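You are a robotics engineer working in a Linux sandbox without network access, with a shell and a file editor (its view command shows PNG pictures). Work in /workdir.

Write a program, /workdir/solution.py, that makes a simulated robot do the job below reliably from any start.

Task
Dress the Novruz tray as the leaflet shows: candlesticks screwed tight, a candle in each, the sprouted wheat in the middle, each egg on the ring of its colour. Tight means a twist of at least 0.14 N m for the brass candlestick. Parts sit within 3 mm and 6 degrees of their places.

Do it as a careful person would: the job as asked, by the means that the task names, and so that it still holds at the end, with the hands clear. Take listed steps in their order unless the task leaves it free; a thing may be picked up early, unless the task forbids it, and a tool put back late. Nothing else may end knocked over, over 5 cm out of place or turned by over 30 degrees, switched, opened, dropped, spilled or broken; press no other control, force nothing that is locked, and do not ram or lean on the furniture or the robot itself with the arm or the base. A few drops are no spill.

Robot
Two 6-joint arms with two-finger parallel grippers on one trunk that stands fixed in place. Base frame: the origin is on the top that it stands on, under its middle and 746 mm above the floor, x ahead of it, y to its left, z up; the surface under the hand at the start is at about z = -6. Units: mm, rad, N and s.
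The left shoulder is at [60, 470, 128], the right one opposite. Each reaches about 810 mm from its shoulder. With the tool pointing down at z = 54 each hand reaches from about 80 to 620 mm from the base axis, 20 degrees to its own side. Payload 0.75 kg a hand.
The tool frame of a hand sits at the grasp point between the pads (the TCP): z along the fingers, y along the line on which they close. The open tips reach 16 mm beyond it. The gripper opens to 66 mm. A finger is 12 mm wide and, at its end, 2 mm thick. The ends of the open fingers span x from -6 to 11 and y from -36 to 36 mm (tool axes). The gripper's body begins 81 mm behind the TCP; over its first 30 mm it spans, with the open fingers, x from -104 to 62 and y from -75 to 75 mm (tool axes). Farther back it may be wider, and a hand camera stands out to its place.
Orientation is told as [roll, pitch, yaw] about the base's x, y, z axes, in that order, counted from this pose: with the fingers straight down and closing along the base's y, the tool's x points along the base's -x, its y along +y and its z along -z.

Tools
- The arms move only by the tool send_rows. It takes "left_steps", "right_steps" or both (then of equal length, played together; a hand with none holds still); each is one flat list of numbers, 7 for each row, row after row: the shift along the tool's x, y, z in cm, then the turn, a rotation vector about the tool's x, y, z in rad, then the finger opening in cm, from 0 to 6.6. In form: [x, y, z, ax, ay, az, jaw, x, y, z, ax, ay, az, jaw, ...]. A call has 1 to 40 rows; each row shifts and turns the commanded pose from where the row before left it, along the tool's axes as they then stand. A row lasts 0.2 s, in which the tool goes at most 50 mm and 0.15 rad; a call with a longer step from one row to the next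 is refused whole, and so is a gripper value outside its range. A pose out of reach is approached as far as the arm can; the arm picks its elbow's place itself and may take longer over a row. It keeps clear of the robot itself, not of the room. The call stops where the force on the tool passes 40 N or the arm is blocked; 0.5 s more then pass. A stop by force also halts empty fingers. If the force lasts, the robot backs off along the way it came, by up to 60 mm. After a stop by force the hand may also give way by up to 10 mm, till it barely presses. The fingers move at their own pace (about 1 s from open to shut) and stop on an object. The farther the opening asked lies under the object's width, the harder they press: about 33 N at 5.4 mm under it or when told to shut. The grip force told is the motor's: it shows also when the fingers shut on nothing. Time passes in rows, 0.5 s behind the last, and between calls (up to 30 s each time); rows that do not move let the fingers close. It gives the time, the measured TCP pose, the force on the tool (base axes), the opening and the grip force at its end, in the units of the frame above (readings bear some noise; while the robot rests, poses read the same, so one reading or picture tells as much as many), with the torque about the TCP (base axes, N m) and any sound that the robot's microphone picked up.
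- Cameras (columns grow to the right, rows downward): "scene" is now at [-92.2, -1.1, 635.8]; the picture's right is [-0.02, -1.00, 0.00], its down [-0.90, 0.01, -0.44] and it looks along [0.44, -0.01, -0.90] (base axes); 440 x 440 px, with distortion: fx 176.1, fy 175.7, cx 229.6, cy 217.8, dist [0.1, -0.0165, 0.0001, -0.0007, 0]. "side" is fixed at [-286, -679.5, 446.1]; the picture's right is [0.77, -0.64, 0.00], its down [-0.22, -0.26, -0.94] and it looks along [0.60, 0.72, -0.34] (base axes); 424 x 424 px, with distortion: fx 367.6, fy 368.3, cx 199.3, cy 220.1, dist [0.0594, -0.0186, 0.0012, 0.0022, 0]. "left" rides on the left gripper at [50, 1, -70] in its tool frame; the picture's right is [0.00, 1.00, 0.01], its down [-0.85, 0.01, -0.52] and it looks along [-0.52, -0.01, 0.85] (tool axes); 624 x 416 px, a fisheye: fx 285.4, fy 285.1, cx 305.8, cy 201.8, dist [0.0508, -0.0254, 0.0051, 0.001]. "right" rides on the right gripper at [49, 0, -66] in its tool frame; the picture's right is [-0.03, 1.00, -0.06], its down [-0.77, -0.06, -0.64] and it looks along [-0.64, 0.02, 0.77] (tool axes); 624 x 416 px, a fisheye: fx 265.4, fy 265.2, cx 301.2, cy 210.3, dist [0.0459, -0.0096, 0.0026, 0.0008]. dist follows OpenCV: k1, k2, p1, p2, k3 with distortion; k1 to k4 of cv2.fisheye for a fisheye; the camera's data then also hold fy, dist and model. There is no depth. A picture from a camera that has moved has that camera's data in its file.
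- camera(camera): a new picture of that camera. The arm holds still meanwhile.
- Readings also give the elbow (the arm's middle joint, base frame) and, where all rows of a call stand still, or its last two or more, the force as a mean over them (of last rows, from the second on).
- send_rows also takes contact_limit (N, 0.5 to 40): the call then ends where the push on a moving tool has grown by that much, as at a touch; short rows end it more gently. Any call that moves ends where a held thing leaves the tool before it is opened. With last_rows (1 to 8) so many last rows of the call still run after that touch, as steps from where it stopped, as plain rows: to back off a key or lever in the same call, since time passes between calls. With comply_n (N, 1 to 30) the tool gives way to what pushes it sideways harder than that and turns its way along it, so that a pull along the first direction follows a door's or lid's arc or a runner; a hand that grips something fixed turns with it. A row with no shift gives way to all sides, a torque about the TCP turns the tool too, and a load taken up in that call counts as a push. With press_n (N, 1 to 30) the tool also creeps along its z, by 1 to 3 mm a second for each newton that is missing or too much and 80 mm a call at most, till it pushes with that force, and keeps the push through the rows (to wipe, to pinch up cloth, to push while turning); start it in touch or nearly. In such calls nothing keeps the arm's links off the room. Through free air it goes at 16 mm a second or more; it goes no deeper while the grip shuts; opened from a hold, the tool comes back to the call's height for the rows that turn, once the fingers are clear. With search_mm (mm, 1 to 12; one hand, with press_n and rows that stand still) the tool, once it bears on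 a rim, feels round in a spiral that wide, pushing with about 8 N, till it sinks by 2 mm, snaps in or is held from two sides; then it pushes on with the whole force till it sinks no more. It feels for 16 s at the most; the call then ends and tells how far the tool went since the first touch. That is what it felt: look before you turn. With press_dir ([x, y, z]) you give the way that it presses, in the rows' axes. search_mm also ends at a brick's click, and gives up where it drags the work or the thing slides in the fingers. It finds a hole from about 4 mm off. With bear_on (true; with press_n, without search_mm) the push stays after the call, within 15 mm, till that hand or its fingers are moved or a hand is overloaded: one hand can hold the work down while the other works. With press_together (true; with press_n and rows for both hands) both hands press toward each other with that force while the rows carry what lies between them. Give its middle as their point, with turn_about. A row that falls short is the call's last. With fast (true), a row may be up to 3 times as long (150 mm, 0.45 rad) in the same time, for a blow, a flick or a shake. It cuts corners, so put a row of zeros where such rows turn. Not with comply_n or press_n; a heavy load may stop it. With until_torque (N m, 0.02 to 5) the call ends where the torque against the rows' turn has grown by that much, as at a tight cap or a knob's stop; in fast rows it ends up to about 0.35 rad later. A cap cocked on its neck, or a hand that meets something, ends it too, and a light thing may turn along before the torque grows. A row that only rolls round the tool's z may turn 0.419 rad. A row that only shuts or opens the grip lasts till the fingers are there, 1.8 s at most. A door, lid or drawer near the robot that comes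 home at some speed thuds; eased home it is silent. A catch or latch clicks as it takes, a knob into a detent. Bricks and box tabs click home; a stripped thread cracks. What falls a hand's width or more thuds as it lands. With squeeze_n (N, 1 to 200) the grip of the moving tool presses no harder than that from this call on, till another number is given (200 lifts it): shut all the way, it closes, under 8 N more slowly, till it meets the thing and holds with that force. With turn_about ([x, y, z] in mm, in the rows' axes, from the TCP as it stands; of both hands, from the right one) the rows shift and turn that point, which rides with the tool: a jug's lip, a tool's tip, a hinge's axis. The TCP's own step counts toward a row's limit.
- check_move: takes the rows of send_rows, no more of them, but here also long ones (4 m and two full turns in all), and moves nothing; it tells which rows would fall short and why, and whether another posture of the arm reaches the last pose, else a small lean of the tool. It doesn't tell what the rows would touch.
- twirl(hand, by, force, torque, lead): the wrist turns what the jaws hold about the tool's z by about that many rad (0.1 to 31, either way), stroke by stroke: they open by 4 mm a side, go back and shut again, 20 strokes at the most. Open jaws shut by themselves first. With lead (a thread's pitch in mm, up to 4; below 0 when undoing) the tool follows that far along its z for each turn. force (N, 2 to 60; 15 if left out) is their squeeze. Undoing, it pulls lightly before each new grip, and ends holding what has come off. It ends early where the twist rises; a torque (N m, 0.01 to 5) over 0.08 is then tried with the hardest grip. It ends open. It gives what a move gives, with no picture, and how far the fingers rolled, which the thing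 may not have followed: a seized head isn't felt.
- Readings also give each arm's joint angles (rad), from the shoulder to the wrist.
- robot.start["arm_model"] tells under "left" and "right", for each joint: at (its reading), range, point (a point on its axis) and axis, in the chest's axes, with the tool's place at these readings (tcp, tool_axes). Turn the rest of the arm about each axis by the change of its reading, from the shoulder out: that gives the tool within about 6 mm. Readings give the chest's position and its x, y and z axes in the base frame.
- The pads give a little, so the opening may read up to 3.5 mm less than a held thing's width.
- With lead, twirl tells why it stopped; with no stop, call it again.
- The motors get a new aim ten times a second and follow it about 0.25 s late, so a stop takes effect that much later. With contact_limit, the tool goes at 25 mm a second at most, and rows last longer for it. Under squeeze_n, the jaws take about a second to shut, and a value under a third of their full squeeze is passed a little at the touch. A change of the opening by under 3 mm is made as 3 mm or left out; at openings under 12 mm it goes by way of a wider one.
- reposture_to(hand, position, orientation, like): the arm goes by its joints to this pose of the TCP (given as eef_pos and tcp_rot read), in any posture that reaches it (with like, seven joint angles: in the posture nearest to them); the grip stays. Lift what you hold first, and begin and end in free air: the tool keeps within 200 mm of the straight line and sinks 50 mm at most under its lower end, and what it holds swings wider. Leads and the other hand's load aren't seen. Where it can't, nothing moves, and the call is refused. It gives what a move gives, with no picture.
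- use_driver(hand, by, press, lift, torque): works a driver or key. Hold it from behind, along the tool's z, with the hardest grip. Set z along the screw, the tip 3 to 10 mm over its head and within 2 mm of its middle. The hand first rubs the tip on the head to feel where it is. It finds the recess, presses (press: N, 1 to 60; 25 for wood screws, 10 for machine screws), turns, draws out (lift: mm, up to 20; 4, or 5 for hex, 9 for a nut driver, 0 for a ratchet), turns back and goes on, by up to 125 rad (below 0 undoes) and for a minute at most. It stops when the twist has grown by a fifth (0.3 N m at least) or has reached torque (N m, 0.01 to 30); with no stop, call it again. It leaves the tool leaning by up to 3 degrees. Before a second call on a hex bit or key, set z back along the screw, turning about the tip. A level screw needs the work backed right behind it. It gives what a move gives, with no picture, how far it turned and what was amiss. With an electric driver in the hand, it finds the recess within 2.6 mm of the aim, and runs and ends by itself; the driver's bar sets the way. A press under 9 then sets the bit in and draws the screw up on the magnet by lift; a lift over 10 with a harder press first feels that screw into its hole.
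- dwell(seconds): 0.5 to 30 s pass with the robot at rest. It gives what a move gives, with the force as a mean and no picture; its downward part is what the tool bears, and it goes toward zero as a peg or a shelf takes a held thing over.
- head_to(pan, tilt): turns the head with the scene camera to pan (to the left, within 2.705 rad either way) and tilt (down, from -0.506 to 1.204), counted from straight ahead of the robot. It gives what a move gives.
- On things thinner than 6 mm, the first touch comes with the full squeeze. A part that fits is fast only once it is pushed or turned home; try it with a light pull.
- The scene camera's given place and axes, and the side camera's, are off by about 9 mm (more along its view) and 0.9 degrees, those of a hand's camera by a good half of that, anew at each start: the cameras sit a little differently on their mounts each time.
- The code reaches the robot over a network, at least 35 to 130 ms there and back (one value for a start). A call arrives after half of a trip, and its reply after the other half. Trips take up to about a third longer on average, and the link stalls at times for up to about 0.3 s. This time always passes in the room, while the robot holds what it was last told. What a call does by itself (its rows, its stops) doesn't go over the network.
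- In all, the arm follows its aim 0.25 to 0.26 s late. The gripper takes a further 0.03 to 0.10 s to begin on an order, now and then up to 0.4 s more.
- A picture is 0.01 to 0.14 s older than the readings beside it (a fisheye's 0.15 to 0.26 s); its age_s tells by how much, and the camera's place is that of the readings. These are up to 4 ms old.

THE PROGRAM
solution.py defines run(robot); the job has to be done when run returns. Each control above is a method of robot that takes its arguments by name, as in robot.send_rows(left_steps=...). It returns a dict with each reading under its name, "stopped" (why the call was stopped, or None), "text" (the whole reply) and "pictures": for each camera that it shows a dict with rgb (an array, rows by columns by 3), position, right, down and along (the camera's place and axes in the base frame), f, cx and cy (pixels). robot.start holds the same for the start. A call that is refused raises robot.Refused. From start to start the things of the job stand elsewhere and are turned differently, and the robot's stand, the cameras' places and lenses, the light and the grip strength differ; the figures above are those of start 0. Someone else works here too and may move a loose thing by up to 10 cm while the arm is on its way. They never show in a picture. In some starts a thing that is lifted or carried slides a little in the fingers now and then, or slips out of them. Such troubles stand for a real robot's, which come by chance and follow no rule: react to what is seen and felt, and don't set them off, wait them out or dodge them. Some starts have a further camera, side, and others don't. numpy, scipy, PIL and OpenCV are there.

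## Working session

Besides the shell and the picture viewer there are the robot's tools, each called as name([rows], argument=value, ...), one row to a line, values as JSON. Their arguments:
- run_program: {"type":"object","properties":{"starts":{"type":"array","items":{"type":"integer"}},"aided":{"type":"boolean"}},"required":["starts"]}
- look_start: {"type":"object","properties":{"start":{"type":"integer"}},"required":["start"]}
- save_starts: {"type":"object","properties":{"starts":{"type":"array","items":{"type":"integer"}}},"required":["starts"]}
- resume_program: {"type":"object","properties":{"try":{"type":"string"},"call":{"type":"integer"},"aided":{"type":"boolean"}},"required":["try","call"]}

Start 0 reads:
time: 0.0
left_eef_pos: [378.6, 175.8, 203.5]
left_tcp_rot: [0.016, 0.017, -0.002]
left_force: [0.6, 0.6, -0.1]
left_wrist_torque: [-0.04, 0.0, 0.0]
left_finger_gap: 65.9
left_gripper_force: 0.0
left_joint angles: [0.745, 0.274, 0.0, 1.288, 0.0, 1.604, 0.742]
left_elbow: [162.0, 376.0, 400.9]
right_eef_pos: [262.7, -116.1, 204.0]
right_tcp_rot: [-0.019, 0.014, 0.009]
right_force: [-0.1, -0.3, -0.5]
right_wrist_torque: [0.06, 0.01, 0.02]
right_finger_gap: 65.9
right_gripper_force: 0.1
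right_joint angles: [1.049, 0.182, 0.0, 1.419, 0.002, 1.566, 1.04]
right_elbow: [116.0, -371.9, 412.0]
chest position: [-0.0, -0.0, 127.9]
chest axes: [[1.0, 0.0003, 0.0], [-0.0003, 1.0, 0.0], [0.0, 0.0, 1.0]]
head pan, tilt: [-0.016, 1.114]
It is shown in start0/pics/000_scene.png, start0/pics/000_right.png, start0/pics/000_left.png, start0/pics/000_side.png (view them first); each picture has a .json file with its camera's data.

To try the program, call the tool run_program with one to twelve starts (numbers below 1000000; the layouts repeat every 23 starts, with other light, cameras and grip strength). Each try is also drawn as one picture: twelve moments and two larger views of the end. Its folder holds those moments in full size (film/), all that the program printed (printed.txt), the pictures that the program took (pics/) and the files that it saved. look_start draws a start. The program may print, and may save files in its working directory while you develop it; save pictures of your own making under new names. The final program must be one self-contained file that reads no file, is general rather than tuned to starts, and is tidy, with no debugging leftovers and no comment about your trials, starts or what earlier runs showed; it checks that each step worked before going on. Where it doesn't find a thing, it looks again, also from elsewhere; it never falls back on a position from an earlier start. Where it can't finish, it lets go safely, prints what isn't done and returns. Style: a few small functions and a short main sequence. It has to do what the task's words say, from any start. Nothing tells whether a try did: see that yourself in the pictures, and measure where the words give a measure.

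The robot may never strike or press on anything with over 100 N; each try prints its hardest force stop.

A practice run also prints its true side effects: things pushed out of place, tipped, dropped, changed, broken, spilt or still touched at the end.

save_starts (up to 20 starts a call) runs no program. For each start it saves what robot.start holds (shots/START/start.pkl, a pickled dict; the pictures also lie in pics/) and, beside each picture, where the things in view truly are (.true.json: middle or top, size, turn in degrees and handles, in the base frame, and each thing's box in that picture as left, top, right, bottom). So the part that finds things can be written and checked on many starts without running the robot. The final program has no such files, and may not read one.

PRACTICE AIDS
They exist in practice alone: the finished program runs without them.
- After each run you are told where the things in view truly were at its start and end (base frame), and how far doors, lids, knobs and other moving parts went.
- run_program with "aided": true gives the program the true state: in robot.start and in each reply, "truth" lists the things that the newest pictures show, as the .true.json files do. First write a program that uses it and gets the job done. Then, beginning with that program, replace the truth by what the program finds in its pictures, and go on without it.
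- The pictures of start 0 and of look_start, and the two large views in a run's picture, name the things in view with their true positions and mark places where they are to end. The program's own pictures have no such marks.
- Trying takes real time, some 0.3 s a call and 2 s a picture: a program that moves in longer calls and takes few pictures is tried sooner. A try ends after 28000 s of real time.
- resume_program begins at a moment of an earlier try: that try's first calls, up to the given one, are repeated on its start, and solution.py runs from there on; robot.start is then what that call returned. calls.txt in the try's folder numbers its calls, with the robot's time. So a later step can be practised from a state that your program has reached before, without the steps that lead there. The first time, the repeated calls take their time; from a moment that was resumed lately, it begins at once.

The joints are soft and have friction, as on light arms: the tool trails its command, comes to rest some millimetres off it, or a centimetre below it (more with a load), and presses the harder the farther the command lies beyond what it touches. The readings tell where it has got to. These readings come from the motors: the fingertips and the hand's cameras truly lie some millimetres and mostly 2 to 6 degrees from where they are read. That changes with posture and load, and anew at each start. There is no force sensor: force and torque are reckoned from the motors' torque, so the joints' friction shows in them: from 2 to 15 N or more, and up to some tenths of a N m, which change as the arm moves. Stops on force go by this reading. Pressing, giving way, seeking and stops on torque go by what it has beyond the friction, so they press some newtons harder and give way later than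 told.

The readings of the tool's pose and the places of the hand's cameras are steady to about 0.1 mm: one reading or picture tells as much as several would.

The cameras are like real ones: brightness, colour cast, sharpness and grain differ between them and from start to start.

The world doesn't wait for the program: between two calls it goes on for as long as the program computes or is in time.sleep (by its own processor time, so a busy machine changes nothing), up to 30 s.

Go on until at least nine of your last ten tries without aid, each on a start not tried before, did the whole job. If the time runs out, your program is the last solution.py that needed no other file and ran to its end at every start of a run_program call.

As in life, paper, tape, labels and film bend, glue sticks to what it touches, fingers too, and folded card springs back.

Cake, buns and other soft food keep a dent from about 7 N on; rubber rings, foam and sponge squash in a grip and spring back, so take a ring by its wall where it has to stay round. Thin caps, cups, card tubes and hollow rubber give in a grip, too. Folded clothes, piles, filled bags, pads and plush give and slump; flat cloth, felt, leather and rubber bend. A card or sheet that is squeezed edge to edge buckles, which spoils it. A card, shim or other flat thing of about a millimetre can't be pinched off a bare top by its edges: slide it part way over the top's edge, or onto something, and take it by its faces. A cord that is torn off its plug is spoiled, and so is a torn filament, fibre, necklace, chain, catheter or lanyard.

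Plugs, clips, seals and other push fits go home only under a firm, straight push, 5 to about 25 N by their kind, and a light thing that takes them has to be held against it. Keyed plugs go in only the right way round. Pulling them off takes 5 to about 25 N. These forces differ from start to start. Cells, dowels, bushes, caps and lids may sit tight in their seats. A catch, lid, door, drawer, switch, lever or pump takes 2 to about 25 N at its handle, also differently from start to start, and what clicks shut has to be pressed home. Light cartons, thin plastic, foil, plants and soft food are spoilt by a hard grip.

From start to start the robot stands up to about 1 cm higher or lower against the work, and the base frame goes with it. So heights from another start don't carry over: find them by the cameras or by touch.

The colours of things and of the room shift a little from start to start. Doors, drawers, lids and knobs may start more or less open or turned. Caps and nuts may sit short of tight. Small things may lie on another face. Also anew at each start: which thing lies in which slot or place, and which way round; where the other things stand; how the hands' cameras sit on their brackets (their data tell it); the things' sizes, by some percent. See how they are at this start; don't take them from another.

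```bash
cd /workdir; ls -laR . | head -50; cat start0/pics/*.json; nproc; free -g; python3 -c "import cv2, scipy, numpy; print(cv2.__version__, scipy.__version__, numpy.__version__)"; pip list 2>/dev/null
```

```text
.:
total 16
drwxr-xr-x  4 agent agent 4096 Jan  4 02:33 .
drwxr-xr-x 22 root  root  4096 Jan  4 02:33 ..
drwxr-xr-x  2 agent agent 4096 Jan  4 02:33 pics
drwxr-xr-x  3 agent agent 4096 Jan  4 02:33 start0

./pics:
total 8
drwxr-xr-x 2 agent agent 4096 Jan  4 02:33 .
drwxr-xr-x 4 agent agent 4096 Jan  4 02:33 ..

./start0:
total 12
drwxr-xr-x 3 agent agent 4096 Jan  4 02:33 .
drwxr-xr-x 4 agent agent 4096 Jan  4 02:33 ..
drwxr-xr-x 2 agent agent 4096 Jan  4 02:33 pics

./start0/pics:
total 1396
drwxr-xr-x 2 agent agent   4096 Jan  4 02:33 .
drwxr-xr-x 3 agent agent   4096 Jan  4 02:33 ..
-rw-r--r-- 1 agent agent    266 Jan  1  1970 000_left.json
-rw-r--r-- 1 agent agent 373498 Jan  1  1970 000_left.png
-rw-r--r-- 1 agent agent    272 Jan  1  1970 000_right.json
-rw-r--r-- 1 agent agent 364337 Jan  1  1970 000_right.png
-rw-r--r-- 1 agent agent    271 Jan  1  1970 000_scene.json
-rw-r--r-- 1 agent agent 349095 Jan  1  1970 000_scene.png
-rw-r--r-- 1 agent agent    273 Jan  1  1970 000_side.json
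-rw-r--r-- 1 agent agent 308610 Jan  1  1970 000_side.png
{"position": [329.6, 175.7, 273.9], "right": [0.0007, 1.0, 0.004], "down": [0.8625, -0.0026, 0.5061], "along": [0.5061, 0.0031, -0.8625], "f": 285.4, "cx": 305.8, "cy": 201.8, "fy": 285.1, "dist": [0.0508, -0.0254, 0.0051, 0.001], "model": "fisheye", "age_s": 0.238}{"position": [216.3, -115.5, 271.0], "right": [0.0231, 0.9991, 0.0356], "down": [0.7759, -0.0404, 0.6295], "along": [0.6304, 0.0131, -0.7762], "f": 265.4, "cx": 301.2, "cy": 210.3, "fy": 265.2, "dist": [0.0459, -0.0096, 0.0026, 0.0008], "model": "fisheye", "age_s": 0.218}{"position": [-92.2, -1.1, 635.8], "right": [-0.0151, -0.9999, 0.0], "down": [-0.8972, 0.0136, -0.4413], "along": [0.4413, -0.0067, -0.8973], "f": 176.1, "cx": 229.6, "cy": 217.8, "fy": 175.7, "dist": [0.1, -0.0165, 0.0001, -0.0007, 0], "model": "radial", "age_s": 0.133}{"position": [-286.0, -679.5, 446.1], "right": [0.767, -0.6416, 0.0], "down": [-0.2171, -0.2595, -0.941], "along": [0.6038, 0.7218, -0.3383], "f": 367.6, "cx": 199.3, "cy": 220.1, "fy": 368.3, "dist": [0.0594, -0.0186, 0.0012, 0.0022, 0], "model": "radial", "age_s": 0.139}2
               total        used        free      shared  buff/cache   available
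Mem:               3           0           3           0           0           3
Swap:              0           0           0
4.12.0 1.16.1 2.3.5
```

View /workdir/start0/pics/000_scene.png

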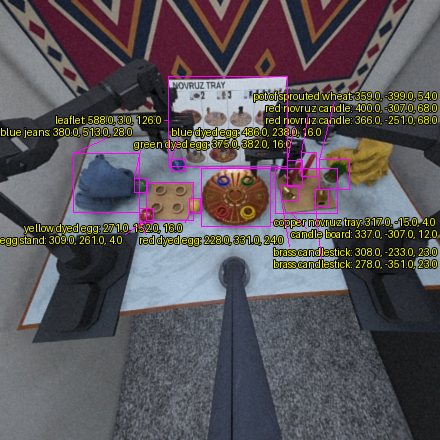

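View /workdir/start0/pics/000_right.png

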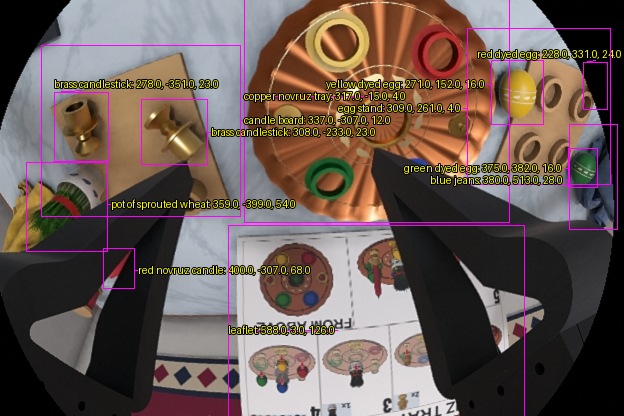

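View /workdir/start0/pics/000_left.png

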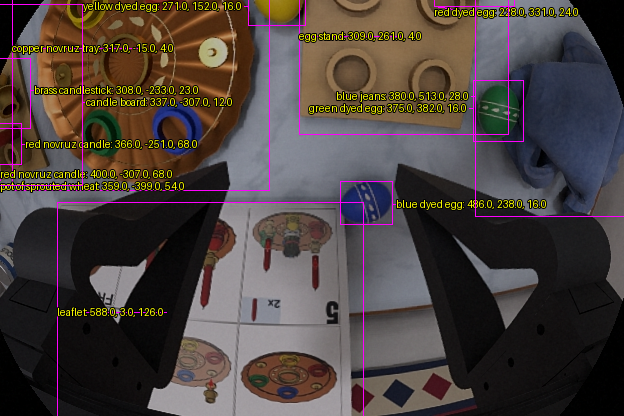

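View /workdir/start0/pics/000_side.png

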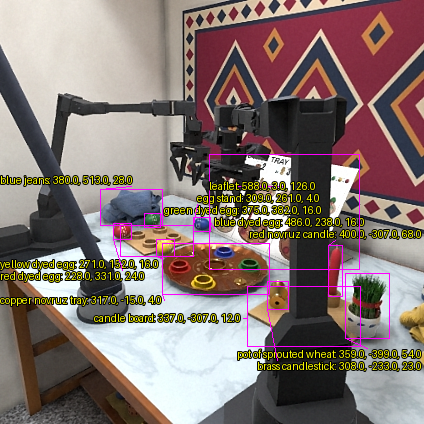

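save_starts(starts=[0,1,2,3,4,5,6,7,8,9,10,11])

```text
shots/0: start.pkl, pics/000_scene.true.json, pics/000_right.true.json, pics/000_left.true.json, pics/000_side.true.json
shots/1: start.pkl, pics/000_scene.true.json, pics/000_right.true.json, pics/000_left.true.json, pics/000_side.true.json
shots/2: start.pkl, pics/000_scene.true.json, pics/000_right.true.json, pics/000_left.true.json, pics/000_side.true.json
shots/3: start.pkl, pics/000_scene.true.json, pics/000_right.true.json, pics/000_left.true.json, pics/000_side.true.json
shots/4: start.pkl, pics/000_scene.true.json, pics/000_right.true.json, pics/000_left.true.json, pics/000_side.true.json
shots/5: start.pkl, pics/000_scene.true.json, pics/000_right.true.json, pics/000_left.true.json, pics/000_side.true.json
shots/6: start.pkl, pics/000_scene.true.json, pics/000_right.true.json, pics/000_left.true.json, pics/000_side.true.json
shots/7: start.pkl, pics/000_scene.true.json, pics/000_right.true.json, pics/000_left.true.json, pics/000_side.true.json
shots/8: start.pkl, pics/000_scene.true.json, pics/000_right.true.json, pics/000_left.true.json, pics/000_side.true.json
shots/9: start.pkl, pics/000_scene.true.json, pics/000_right.true.json, pics/000_left.true.json, pics/000_side.true.json
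start 10: the simulator could not run this start; take another
shots/11: start.pkl, pics/000_scene.true.json, pics/000_right.true.json, pics/000_left.true.json, pics/000_side.true.json
```

save_starts(starts=[12,13,14,15,16,17,18,19,20,21,22,33])

```text
shots/12: start.pkl, pics/000_scene.true.json, pics/000_right.true.json, pics/000_left.true.json, pics/000_side.true.json
shots/13: start.pkl, pics/000_scene.true.json, pics/000_right.true.json, pics/000_left.true.json, pics/000_side.true.json
shots/14: start.pkl, pics/000_scene.true.json, pics/000_right.true.json, pics/000_left.true.json, pics/000_side.true.json
shots/15: start.pkl, pics/000_scene.true.json, pics/000_right.true.json, pics/000_left.true.json, pics/000_side.true.json
shots/16: start.pkl, pics/000_scene.true.json, pics/000_right.true.json, pics/000_left.true.json, pics/000_side.true.json
shots/17: start.pkl, pics/000_scene.true.json, pics/000_right.true.json, pics/000_left.true.json, pics/000_side.true.json
shots/18: start.pkl, pics/000_scene.true.json, pics/000_right.true.json, pics/000_left.true.json, pics/000_side.true.json
shots/19: start.pkl, pics/000_scene.true.json, pics/000_right.true.json, pics/000_left.true.json, pics/000_side.true.json
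shots/20: start.pkl, pics/000_scene.true.json, pics/000_right.true.json, pics/000_left.true.json, pics/000_side.true.json
shots/21: start.pkl, pics/000_scene.true.json, pics/000_right.true.json, pics/000_left.true.json, pics/000_side.true.json
shots/22: start.pkl, pics/000_scene.true.json, pics/000_right.true.json, pics/000_left.true.json, pics/000_side.true.json
start 33: the simulator could not run this start; take another
```

```bash
cd /workdir; ls shots/0 shots/0/pics; cat shots/0/pics/000_scene.true.json; python3 -c "
import pickle
s=pickle.load(open('shots/0/start.pkl','rb'))
for k,v in s.items():
    if k=='pictures':
        for c,p in v.items(): print(c,{a:(b if a!='rgb' else b.shape) for a,b in p.items()})
    else: print(k,':',v)
"
```

```text
shots/0:
pics
start.pkl

shots/0/pics:
000_left.json
000_left.png
000_left.true.json
000_right.json
000_right.png
000_right.true.json
000_scene.json
000_scene.png
000_scene.true.json
000_side.json
000_side.png
000_side.true.json
{"time_s": 0.0, "things": [{"name": "copper novruz tray", "centre": [317.0, -15.0, 4.0], "size": [283.0, 283.0, 21.0], "yaw": -93.0, "tilt": 0, "foot_top_z": [-6.0, 15.0], "box": [201, 168, 270, 226]}, {"name": "green dyed egg", "centre": [375.0, 382.0, 16.0], "size": [46.0, 46.0, 59.0], "yaw": 86.0, "tilt": 84, "foot_top_z": [-15.0, 47.0], "box": [134, 178, 147, 192]}, {"name": "blue dyed egg", "centre": [486.0, 238.0, 16.0], "size": [46.0, 46.0, 59.0], "yaw": -142.0, "tilt": 84, "foot_top_z": [-15.0, 47.0], "box": [171, 159, 185, 171]}, {"name": "yellow dyed egg", "centre": [271.0, 152.0, 16.0], "size": [46.0, 46.0, 59.0], "yaw": -87.0, "tilt": 85, "foot_top_z": [-19.0, 51.0], "box": [189, 198, 200, 213]}, {"name": "red dyed egg", "centre": [228.0, 331.0, 24.0], "size": [46.0, 46.0, 59.0], "yaw":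 -118.0, "tilt": 84, "foot_top_z": [-7.0, 55.0], "box": [139, 208, 153, 222]}, {"name": "red novruz candle", "centre": [366.0, -251.0, 68.0], "size": [21.0, 21.0, 132.0], "yaw": -176.0, "tilt": 0, "foot_top_z": [2.0, 134.0], "box": [287, 160, 302, 186]}, {"name": "red novruz candle", "centre": [400.0, -307.0, 68.0], "size": [21.0, 21.0, 132.0], "yaw": 104.0, "tilt": 0, "foot_top_z": [2.0, 134.0], "box": [301, 152, 316, 176]}, {"name": "pot of sprouted wheat", "centre": [359.0, -399.0, 54.0], "size": [59.0, 59.0, 105.0], "yaw": 2.0, "tilt": 0, "foot_top_z": [2.0, 107.0], "box": [319, 159, 349, 189]}, {"name": "brass candlestick", "centre": [308.0, -233.0, 23.0], "size": [44.0, 44.0, 58.0], "yaw": -143.0, "tilt": 81, "foot_top_z": [-3.0, 50.0], "box": [281, 185, 298, 200]}, {"name": "brass candlestick", "centre": [278.0, -351.0, 23.0], "size": [44.0, 44.0, 58.0], "yaw": -14.0, "tilt": 81, "foot_top_z": [-3.0, 50.0], "box": [315, 189, 328, 206]}, {"name": "egg stand", "centre": [309.0, 261.0, 4.0], "size": [178.0, 178.0, 21.0], "yaw": -93.0, "tilt": 0, "foot_top_z": [-6.0, 15.0], "box": [146, 182, 193, 220]}, {"name": "candle board", "centre": [337.0, -307.0, 12.0], "size": [199.0, 199.0, 36.0], "yaw": -85.0, "tilt": 0, "foot_top_z": [-6.0, 29.0], "box": [275, 168, 337, 213]}, {"name": "leaflet", "centre": [588.0, 3.0, 126.0], "size": [420.0, 193.0, 265.0], "yaw": -91.0, "tilt": 0, "foot_top_z": [-6.0, 259.0], "box": [168, 76, 287, 166]}, {"name": "blue jeans", "centre": [380.0, 513.0, 28.0], "corners": [[426.0, 415.0, 35.0], [545.0, 590.0, 18.0], [293.0, 608.0, -4.0], [264.0, 495.0, 3.0]], "top_z": 91.0, "own_corners": [[546.0, 578.0, 17.0], [400.0, 615.0, 20.0], [293.0, 608.0, -4.0], [352.0, 514.0, 0.0]], "lies_open": 0.24, "neck": [293.0, 524.0, -5.0], "box": [73, 153, 139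, 212]}]}stopped : None
text : time: 0.0
left_eef_pos: [378.6, 175.8, 203.5]
left_tcp_rot: [0.016, 0.017, -0.002]
left_force: [0.6, 0.6, -0.1]
left_wrist_torque: [-0.04, 0.0, 0.0]
left_finger_gap: 65.9
left_gripper_force: 0.0
left_joint angles: [0.745, 0.274, 0.0, 1.288, 0.0, 1.604, 0.742]
left_elbow: [162.0, 376.0, 400.9]
right_eef_pos: [262.7, -116.1, 204.0]
right_tcp_rot: [-0.019, 0.014, 0.009]
right_force: [-0.1, -0.3, -0.5]
right_wrist_torque: [0.06, 0.01, 0.02]
right_finger_gap: 65.9
right_gripper_force: 0.1
right_joint angles: [1.049, 0.182, 0.0, 1.419, 0.002, 1.566, 1.04]
right_elbow: [116.0, -371.9, 412.0]
chest position: [-0.0, -0.0, 127.9]
chest axes: [[1.0, 0.0003, 0.0], [-0.0003, 1.0, 0.0], [0.0, 0.0, 1.0]]
head pan, tilt: [-0.016, 1.114]
time : 0.0
left_eef_pos : [378.6, 175.8, 203.5]
left_tcp_rot : [0.016, 0.017, -0.002]
left_force : [0.6, 0.6, -0.1]
left_wrist_torque : [-0.04, 0.0, 0.0]
left_finger_gap : 65.9
left_gripper_force : 0.0
left_joint angles : [0.745, 0.274, 0.0, 1.288, 0.0, 1.604, 0.742]
left_elbow : [162.0, 376.0, 400.9]
right_eef_pos : [262.7, -116.1, 204.0]
right_tcp_rot : [-0.019, 0.014, 0.009]
right_force : [-0.1, -0.3, -0.5]
right_wrist_torque : [0.06, 0.01, 0.02]
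right_finger_gap : 65.9
right_gripper_force : 0.1
right_joint angles : [1.049, 0.182, 0.0, 1.419, 0.002, 1.566, 1.04]
right_elbow : [116.0, -371.9, 412.0]
chest position : [-0.0, -0.0, 127.9]
chest axes : [[1.0, 0.0003, 0.0], [-0.0003, 1.0, 0.0], [0.0, 0.0, 1.0]]
head pan, tilt : [-0.016, 1.114]
scene {'position': array([-92.2,  -1.1, 635.8]), 'right': array([-0.0151, -0.9999,  0.    ]), 'down': array([-0.8972,  0.0136, -0.4413]), 'along': array([ 0.4413, -0.0067, -0.8973]), 'f': 176.1, 'cx': 229.6, 'cy': 217.8, 'fy': 175.7, 'dist': array([ 0.1   , -0.0165,  0.0001, -0.0007,  0.    ]), 'model': 'radial', 'age_s': 0.133, 'rgb': (440, 440, 3)}
right {'position': array([ 216.3, -115.5,  271. ]), 'right': array([0.0231, 0.9991, 0.0356]), 'down': array([ 0.7759, -0.0404,  0.6295]), 'along': array([ 0.6304,  0.0131, -0.7762]), 'f': 265.4, 'cx': 301.2, 'cy': 210.3, 'fy': 265.2, 'dist': array([ 0.0459, -0.0096,  0.0026,  0.0008]), 'model': 'fisheye', 'age_s': 0.218, 'rgb': (416, 624, 3)}
left {'position': array([329.6, 175.7, 273.9]), 'right': array([7.e-04, 1.e+00, 4.e-03]), 'down': array([ 0.8625, -0.0026,  0.5061]), 'along': array([ 0.5061,  0.0031, -0.8625]), 'f': 285.4, 'cx': 305.8, 'cy': 201.8, 'fy': 285.1, 'dist': array([ 0.0508, -0.0254,  0.0051,  0.001 ]), 'model': 'fisheye', 'age_s': 0.238, 'rgb': (416, 624, 3)}
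side {'position': array([-286. , -679.5,  446.1]), 'right': array([ 0.767 , -0.6416,  0.    ]), 'down': array([-0.2171, -0.2595, -0.941 ]), 'along': array([ 0.6038,  0.7218, -0.3383]), 'f': 367.6, 'cx': 199.3, 'cy': 220.1, 'fy': 368.3, 'dist': array([ 0.0594, -0.0186,  0.0012,  0.0022,  0.    ]), 'model': 'radial', 'age_s': 0.139, 'rgb': (424, 424, 3)}
arm_model : {'left': {'at': [0.7456, 0.27454, 0.0, 1.28753, 0.00017, 1.60343, 0.74211], 'range': [[-3.05433, 3.05433], [-1.81514, 1.22173], [0.0, 0.0], [0.03491, 3.10669], [-3.05433, 3.05433], [-1.8326, 2.19911], [-3.05433, 3.05433]], 'point': [[60.0, 470.0, -48.0], [60.0, 470.0, 0.0], [60.0, 470.0, 0.0], [161.9, 375.9, 272.7], [308.8, 240.2, 274.4], [382.3, 172.4, 275.2], [380.4, 174.1, 170.5]], 'axis': [[0.0, 0.0, -1.0], [0.6784, 0.7347, 0.0], [0.0, 0.0, 0.0], [0.6784, 0.7347, 0.0], [-0.7346, 0.6784, -0.0087], [0.6784, 0.7347, -0.0001], [0.0177, -0.0162, 0.9997]], 'slides': [False, False, False, False, False, False, False], 'tcp': [378.8, 175.6, 75.6], 'tool_axes': [[-0.9999, 0.0026, 0.017], [0.0029, 0.9999, 0.0162], [-0.0169, 0.0162, -0.9997]]}, 'right': {'at': [1.04947, 0.18169, 0.0, 1.41825, 0.00227, 1.56573, 1.04022], 'range': [[-3.05433, 3.05433], [-1.81514, 1.22173], [0.0, 0.0], [0.03491, 3.10669], [-3.05433, 3.05433], [-1.8326, 2.19911], [-3.05433, 3.05433]], 'point': [[60.0, -470.0, -48.0], [60.0, -470.0, 0.0], [60.0, -470.0, 0.0], [116.2, -372.2, 284.3], [215.7, -198.8, 278.5], [265.5, -112.2, 275.6], [264.0, -114.2, 170.9]], 'axis': [[0.0, 0.0, 1.0], [-0.8672, 0.498, 0.0], [0.0, 0.0, 0.0], [-0.8672, 0.498, 0.0], [0.4978, 0.8668, -0.0291], [-0.8672, 0.498, 0.0023], [-0.014, -0.0197, -0.9997]], 'slides': [False, False, False, False, False, False, False], 'tcp': [262.8, -116.1, 75.9], 'tool_axes': [[-0.9999, -0.0084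, 0.0134], [-0.0086, 0.9998, -0.0196], [-0.0132, -0.0197, -0.9997]]}}
```

```bash
cd /workdir; mkdir -p dev v; cat > dev/lay.py <<'E'
import json,glob,os,pickle
for s in sorted(int(x) for x in os.listdir('shots')):
    if not os.path.exists(f'shots/{s}/start.pkl'): continue
    st=pickle.load(open(f'shots/{s}/start.pkl','rb'))
    print('---',s,list(st['pictures']),st['left_eef_pos'],st['right_eef_pos'],st['head pan, tilt'],st['pictures']['scene']['position'],st['pictures']['scene']['f'],st['pictures']['scene']['rgb'].shape)
    for t in json.load(open(f'shots/{s}/pics/000_scene.true.json'))['things']:
        print('   ',t['name'][:22].ljust(22),t['centre'],t.get('size'),t.get('yaw'),t.get('tilt'),t.get('foot_top_z'))
E
python3 dev/lay.py | head -130
python3 -c "
import cv2,numpy as np
for c in ['left','right']:
    im=cv2.imread(f'shots/0/pics/000_{c}.png'); cv2.imwrite(f'v/{c}.png',cv2.resize(im[::-1,::-1],None,fx=2,fy=2,interpolation=cv2.INTER_CUBIC))
im=cv2.imread(f'shots/0/pics/000_scene.png'); cv2.imwrite(f'v/scene.png',cv2.resize(im[60:260,70:400],None,fx=4,fy=4,interpolation=cv2.INTER_CUBIC))
"
```

```text
--- 0 ['scene', 'right', 'left', 'side'] [378.6, 175.8, 203.5] [262.7, -116.1, 204.0] [-0.016, 1.114] [-92.2  -1.1 635.8] 176.1 (440, 440, 3)
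    copper novruz tray     [317.0, -15.0, 4.0] [283.0, 283.0, 21.0] -93.0 0 [-6.0, 15.0]
    green dyed egg         [375.0, 382.0, 16.0] [46.0, 46.0, 59.0] 86.0 84 [-15.0, 47.0]
    blue dyed egg          [486.0, 238.0, 16.0] [46.0, 46.0, 59.0] -142.0 84 [-15.0, 47.0]
    yellow dyed egg        [271.0, 152.0, 16.0] [46.0, 46.0, 59.0] -87.0 85 [-19.0, 51.0]
    red dyed egg           [228.0, 331.0, 24.0] [46.0, 46.0, 59.0] -118.0 84 [-7.0, 55.0]
    red novruz candle      [366.0, -251.0, 68.0] [21.0, 21.0, 132.0] -176.0 0 [2.0, 134.0]
    red novruz candle      [400.0, -307.0, 68.0] [21.0, 21.0, 132.0] 104.0 0 [2.0, 134.0]
    pot of sprouted wheat  [359.0, -399.0, 54.0] [59.0, 59.0, 105.0] 2.0 0 [2.0, 107.0]
    brass candlestick      [308.0, -233.0, 23.0] [44.0, 44.0, 58.0] -143.0 81 [-3.0, 50.0]
    brass candlestick      [278.0, -351.0, 23.0] [44.0, 44.0, 58.0] -14.0 81 [-3.0, 50.0]
    egg stand              [309.0, 261.0, 4.0] [178.0, 178.0, 21.0] -93.0 0 [-6.0, 15.0]
    candle board           [337.0, -307.0, 12.0] [199.0, 199.0, 36.0] -85.0 0 [-6.0, 29.0]
    leaflet                [588.0, 3.0, 126.0] [420.0, 193.0, 265.0] -91.0 0 [-6.0, 259.0]
    blue jeans             [380.0, 513.0, 28.0] None None None None
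--- 1 ['scene', 'right', 'left', 'side'] [344.0, 279.2, 252.1] [284.2, -36.1, 236.7] [0.143, 1.182] [-98.6   8.9 631.3] 179.1 (440, 440, 3)
    copper novruz tray     [274.0, 70.0, 8.0] [258.0, 258.0, 19.0] -92.0 0 [-2.0, 18.0]
    green dyed egg         [295.0, 336.0, 27.0] [42.0, 42.0, 54.0] 40.0 84 [1.0, 53.0]
    blue dyed egg          [196.0, 287.0, 19.0] [42.0, 42.0, 54.0] 90.0 84 [-4.0, 43.0]
    yellow dyed egg        [377.0, 413.0, 18.0] [42.0, 42.0, 54.0] 50.0 101 [-16.0, 53.0]
    red dyed egg           [379.0, 187.0, 19.0] [42.0, 42.0, 54.0] 137.0 85 [-14.0, 51.0]
    red novruz candle      [410.0, -169.0, 66.0] [19.0, 19.0, 121.0] -66.0 0 [6.0, 127.0]
    red novruz candle      [416.0, -226.0, 66.0] [19.0, 19.0, 121.0] -6.0 0 [6.0, 127.0]
    pot of sprouted wheat  [439.0, -271.0, 54.0] [54.0, 54.0, 96.0] 107.0 0 [6.0, 102.0]
    brass candlestick      [306.0, -120.0, 17.0] [40.0, 40.0, 53.0] 123.0 81 [-11.0, 46.0]
    brass candlestick      [371.0, -223.0, 26.0] [40.0, 40.0, 53.0] -6.0 81 [2.0, 50.0]
    egg stand              [291.0, 321.0, 8.0] [163.0, 163.0, 19.0] -80.0 0 [-2.0, 18.0]
    candle board           [358.0, -227.0, 15.0] [182.0, 182.0, 33.0] -84.0 0 [-2.0, 31.0]
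    leaflet                [589.0, 27.0, 131.0] [420.0, 193.0, 265.0] -88.0 0 [-2.0, 264.0]
    blue jeans             [345.0, 580.0, 33.0] None None None None
--- 2 ['scene', 'right', 'left', 'side'] [335.5, 107.4, 206.4] [327.0, -128.8, 231.2] [-0.035, 0.935] [-79.   -2.9 649.1] 178.8 (440, 440, 3)
    copper novruz tray     [295.0, -30.0, 6.0] [262.0, 262.0, 19.0] 109.0 0 [-4.0, 16.0]
    green dyed egg         [160.0, 297.0, 17.0] [43.0, 43.0, 55.0] -135.0 101 [-14.0, 47.0]
    blue dyed egg          [389.0, 250.0, 17.0] [43.0, 43.0, 55.0] -68.0 102 [-14.0, 48.0]
    yellow dyed egg        [316.0, 369.0, 17.0] [43.0, 43.0, 55.0] 95.0 101 [-14.0, 47.0]
    red dyed egg           [352.0, 111.0, 17.0] [43.0, 43.0, 55.0] -39.0 101 [-14.0, 47.0]
    red novruz candle      [385.0, -207.0, 65.0] [19.0, 19.0, 122.0] -108.0 0 [4.0, 126.0]
    red novruz candle      [390.0, -265.0, 65.0] [19.0, 19.0, 122.0] 77.0 0 [4.0, 126.0]
    pot of sprouted wheat  [308.0, -288.0, 53.0] [54.0, 54.0, 97.0] -5.0 0 [4.0, 101.0]
    brass candlestick      [320.0, -202.0, 24.0] [41.0, 41.0, 53.0] 32.0 81 [-1.0, 48.0]
    brass candlestick      [286.0, -398.0, 16.0] [41.0, 41.0, 53.0] -18.0 81 [-8.0, 41.0]
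    egg stand              [286.0, 254.0, 6.0] [165.0, 165.0, 19.0] -86.0 0 [-4.0, 16.0]
    leaflet                [554.0, 36.0, 129.0] [420.0, 193.0, 265.0] -85.0 0 [-4.0, 262.0]
    candle board           [331.0, -265.0, 13.0] [184.0, 184.0, 33.0] -85.0 0 [-4.0, 29.0]
    blue jeans             [358.0, 514.0, 31.0] None None None None
--- 3 ['scene', 'right', 'left', 'side'] [303.0, 183.5, 287.4] [335.0, -106.2, 209.2] [-0.003, 1.082] [-8.970e+01 -3.000e-01  6.379e+02] 179.4 (440, 440, 3)
    copper novruz tray     [241.0, 30.0, 9.0] [287.0, 287.0, 21.0] 179.0 0 [-2.0, 20.0]
    green dyed egg         [107.0, 291.0, 21.0] [47.0, 47.0, 60.0] 30.0 101 [-18.0, 59.0]
    blue dyed egg          [321.0, 176.0, 21.0] [47.0, 47.0, 60.0] -83.0 101 [-18.0, 59.0]
    yellow dyed egg        [386.0, 181.0, 21.0] [47.0, 47.0, 60.0] -17.0 84 [-11.0, 52.0]
    red dyed egg           [372.0, 406.0, 21.0] [47.0, 47.0, 60.0] 80.0 101 [-17.0, 59.0]
    red novruz candle      [338.0, -207.0, 74.0] [21.0, 21.0, 134.0] 90.0 0 [7.0, 141.0]
    red novruz candle      [334.0, -271.0, 74.0] [21.0, 21.0, 134.0] -6.0 0 [7.0, 141.0]
    pot of sprouted wheat  [252.0, -345.0, 60.0] [60.0, 60.0, 106.0] -81.0 0 [7.0, 113.0]
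    brass candlestick      [236.0, -175.0, 28.0] [45.0, 45.0, 59.0] -160.0 81 [-4.0, 59.0]
    brass candlestick      [282.0, -253.0, 28.0] [45.0, 45.0, 59.0] -11.0 78 [-6.0, 63.0]
    leaflet                [544.0, -51.0, 131.0] [420.0, 193.0, 265.0] -97.0 0 [-2.0, 264.0]
    candle board           [270.0, -261.0, 16.0] [202.0, 202.0, 36.0] -94.0 0 [-2.0, 35.0]
    egg stand              [311.0, 294.0, 9.0] [181.0, 181.0, 21.0] -87.0 0 [-2.0, 20.0]
    blue jeans             [421.0, 531.0, 32.0] None None None None
    tin of metal polish    [557.0, -442.0, 30.0] [74.0, 74.0, 63.0] -67.0 0 [-2.0, 62.0]
--- 4 ['scene', 'right', 'left', 'side'] [332.9, 114.3, 208.4] [331.6, -115.4, 208.2] [0.063, 1.049] [-87.3   4.6 640.3] 229.8 (440, 440, 3)
    copper novruz tray     [227.0, 12.0, 8.0] [255.0, 255.0, 19.0] 163.0 0 [-2.0, 17.0]
    green dyed egg         [238.0, 382.0, 18.0] [42.0, 42.0, 53.0] 157.0 101 [-12.0, 48.0]
    blue dyed egg          [373.0, 336.0, 35.0] [42.0, 42.0, 53.0] -174.0 0 [8.0, 62.0]
    yellow dyed egg        [298.0, 260.0, 35.0] [42.0, 42.0, 53.0] 12.0 0 [9.0, 62.0]
    red dyed egg           [359.0, 224.0, 27.0] [42.0, 42.0, 53.0] 154.0 84 [2.0, 51.0]
    red novruz candle      [321.0, -192.0, 65.0] [19.0, 19.0, 119.0] 106.0 0 [6.0, 125.0]
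    red novruz candle      [313.0, -248.0, 65.0] [19.0, 19.0, 119.0] -34.0 0 [6.0, 125.0]
    pot of sprouted wheat  [61.0, -254.0, 23.0] [53.0, 53.0, 94.0] 67.0 95 [-17.0, 64.0]
    brass candlestick      [234.0, -314.0, 25.0] [40.0, 40.0, 52.0] 161.0 78 [-6.0, 56.0]
    brass candlestick      [333.0, -349.0, 17.0] [40.0, 40.0, 52.0] 26.0 81 [-6.0, 41.0]
    leaflet                [516.0, -78.0, 131.0] [420.0, 193.0, 265.0] -89.0 0 [-2.0, 264.0]
    candle board           [257.0, -234.0, 14.0] [179.0, 179.0, 32.0] -99.0 0 [-2.0, 30.0]
    egg stand              [336.0, 298.0, 8.0] [160.0, 160.0, 19.0] -90.0 0 [-2.0, 17.0]
    yellow t-shirt         [311.0, -505.0, 34.0] None None None None
--- 5 ['scene', 'right', 'left', 'side'] [332.3, 116.0, 201.0] [361.4, -209.7, 225.4] [0.129, 1.131] [-94.2   8.6 634.6] 197.4 (440, 440, 3)
    copper novruz tray     [243.0, 14.0, 1.0] [290.0, 290.0, 21.0] 2.0 0 [-10.0, 12.0]
    green dyed egg         [179.0, 275.0, 22.0] [47.0, 47.0, 60.0] -16.0 85 [-10.0, 53.0]
    blue dyed egg          [163.0, 218.0, 13.0] [47.0, 47.0, 60.0] 147.0 84 [-19.0, 45.0]
    yellow dyed egg        [204.0, 448.0, 13.0] [47.0, 47.0, 60.0] 149.0 101 [-21.0, 47.0]
    red dyed egg           [349.0, 151.0, 13.0] [47.0, 47.0, 60.0] 126.0 101 [-21.0, 47.0]
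    red novruz candle      [387.0, -187.0, 66.0] [21.0, 21.0, 135.0] -41.0 0 [-1.0, 134.0]
    red novruz candle      [392.0, -251.0, 66.0] [21.0, 21.0, 135.0] -54.0 0 [-1.0, 134.0]
    pot of sprouted wheat  [414.0, -334.0, 53.0] [60.0, 60.0, 107.0] -85.0 0 [-1.0, 106.0]
    brass candlestick      [317.0, -272.0, 21.0] [45.0, 45.0, 59.0] 64.0 81 [-6.0, 48.0]
    brass candlestick      [235.0, -335.0, 18.0] [45.0, 45.0, 59.0] -142.0 65 [-15.0, 51.0]
    candle board           [328.0, -251.0, 9.0] [204.0, 204.0, 36.0] -85.0 0 [-10.0, 27.0]
    egg stand              [256.0, 292.0, 1.0] [182.0, 182.0, 21.0] -71.0 0 [-10.0, 12.0]
    leaflet                [558.0, -26.0, 123.0] [420.0, 193.0, 265.0] -94.0 0 [-10.0, 256.0]
    yellow t-shirt         [439.0, -501.0, 26.0] None None None None
    tin of metal polish    [688.0, -387.0, 22.0] [77.0, 77.0, 63.0] -73.0 0 [-10.0, 54.0]
--- 6 ['scene', 'right', 'left', 'side'] [339.1, 95.3, 210.5] [394.5, -468.7, 204.6] [0.113, 1.004] [-84.1   8.7 643.8] 208.8 (440, 440, 3)
    copper novruz tray     [299.0, -15.0, 11.0] [291.0, 291.0, 22.0] 95.0 0 [0.0, 22.0]
    green dyed egg         [142.0, 345.0, 22.0] [47.0, 47.0, 61.0] 159.0 101 [-12.0, 57.0]
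    blue dyed egg          [349.0, 151.0, 22.0] [47.0, 47.0, 61.0] 171.0 101 [-12.0, 57.0]
    yellow dyed egg        [216.0, 396.0, 22.0] [47.0, 47.0, 61.0] 161.0 101 [-16.0, 61.0]
    red dyed egg           [435.0, 291.0, 22.0] [47.0, 47.0, 61.0] -164.0 101 [-12.0, 57.0]
    red novruz candle      [397.0, -239.0, 76.0] [22.0, 22.0, 136.0] -36.0 0 [9.0, 144.0]
    red novruz candle      [393.0, -303.0, 76.0] [22.0, 22.0, 136.0] -90.0 0 [9.0, 144.0]
    pot of sprouted wheat  [280.0, -255.0, 62.0] [60.0, 60.0, 108.0] 14.0 0 [9.0, 116.0]
    brass candlestick      [239.0, -330.0, 30.0] [45.0, 45.0, 59.0] -49.0 81 [3.0, 58.0]
    brass candlestick      [423.0, -355.0, 30.0] [45.0, 45.0, 59.0] 81.0 81 [3.0, 58.0]
    yellow t-shirt         [447.0, -521.0, 35.0] None None None None
    candle board           [329.0, -294.0, 18.0] [204.0, 204.0, 37.0] -94.0 0 [0.0, 37.0]
    egg stand              [274.0, 275.0, 11.0] [183.0, 183.0, 22.0] -73.0 0 [0.0, 22.0]
    leaflet                [578.0, -40.0, 133.0] [420.0, 193.0, 265.0] -83.0 0 [0.0, 265.0]
    tin of metal polish    [650.0, -400.0, 28.0] [71.0, 71.0, 56.0] -98.0 0 [0.0, 56.0]
    spool of red ribbon    [701.0, -526.0, 36.0] [59.0, 59.0, 72.0] -80.0 0 [0.0, 72.0]
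--- 7 ['scene', 'right', 'left', 'side'] [296.7, 192.9, 259.9] [275.9, -83.7, 270.7] [0.129, 1.007] [-84.6   9.8 643.5] 216.4 (440, 440, 3)
    copper novruz tray     [292.0, 87.0, 7.0] [255.0, 255.0, 19.0] -84.0 0 [-2.0, 17.0]
    green dyed egg         [206.0, 437.0, 17.0] [42.0, 42.0, 53.0] 151.0 101 [-13.0, 48.0]
    blue dyed egg          [231.0, 245.0, 17.0] [42.0, 42.0, 53.0] -171.0 101 [-16.0, 51.0]
    yellow dyed egg        [363.0, 385.0, 34.0] [42.0, 42.0, 53.0] 78.0 0 [8.0, 61.0]
    red dyed egg           [418.0, 297.0, 18.0] [42.0, 42.0, 53.0] -56.0 102 [-13.0, 48.0]
    red novruz candle      [333.0, -162.0, 65.0] [19.0, 19.0, 119.0] -62.0 0 [5.0, 124.0]
    red novruz candle      [298.0, -230.0, 65.0] [19.0, 19.0, 119.0] 139.0 0 [5.0, 124.0]
    pot of sprouted wheat  [340.0, -297.0, 53.0] [53.0, 53.0, 95.0] 25.0 0 [5.0, 100.0]
    brass candlestick      [156.0, -252.0, 17.0] [40.0, 40.0, 52.0] 103.0 81 [-15.0, 48.0]
    brass candlestick      [272.0, -188.0, 25.0] [40.0, 40.0, 52.0] -113.0 80 [-7.0, 56.0]
    candle board           [268.0, -204.0, 14.0] [180.0, 180.0, 32.0] -99.0 0 [-2.0, 30.0]
    egg stand              [322.0, 351.0, 7.0] [161.0, 161.0, 19.0] -96.0 0 [-2.0, 17.0]
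    leaflet                [559.0, 51.0, 130.0] [420.0, 193.0, 265.0] -92.0 0 [-2.0, 263.0]
--- 8 ['scene', 'right', 'left', 'side'] [346.1, 62.4, 205.3] [283.2, -212.1, 285.8] [-0.061, 1.077] [-89.3  -4.3 638.4] 183.3 (440, 440, 3)
    copper novruz tray     [236.0, -16.0, 6.0] [271.0, 271.0, 20.0] -83.0 0 [-4.0, 16.0]
    green dyed egg         [185.0, 316.0, 26.0] [44.0, 44.0, 56.0] -154.0 84 [0.0, 52.0]
    blue dyed egg          [163.0, 145.0, 17.0] [44.0, 44.0, 56.0] -143.0 101 [-15.0, 49.0]
    yellow dyed egg        [243.0, 237.0, 26.0] [44.0, 44.0, 56.0] -38.0 86 [-1.0, 53.0]
    red dyed egg           [380.0, 244.0, 17.0] [44.0, 44.0, 56.0] 33.0 101 [-19.0, 53.0]
    red novruz candle      [348.0, -244.0, 67.0] [20.0, 20.0, 126.0] -74.0 0 [4.0, 131.0]Traceback (most recent call last):
  File "/workdir/dev/lay.py", line 7, in <module>
    print('   ',t['name'][:22].ljust(22),t['centre'],t.get('size'),t.get('yaw'),t.get('tilt'),t.get('foot_top_z'))
    ~~~~~^^^^^^^^^^^^^^^^^^^^^^^^^^^^^^^^^^^^^^^^^^^^^^^^^^^^^^^^^^^^^^^^^^^^^^^^^^^^^^^^^^^^^^^^^^^^^^^^^^^^^^^^^
BrokenPipeError: [Errno 32] Broken pipe
```

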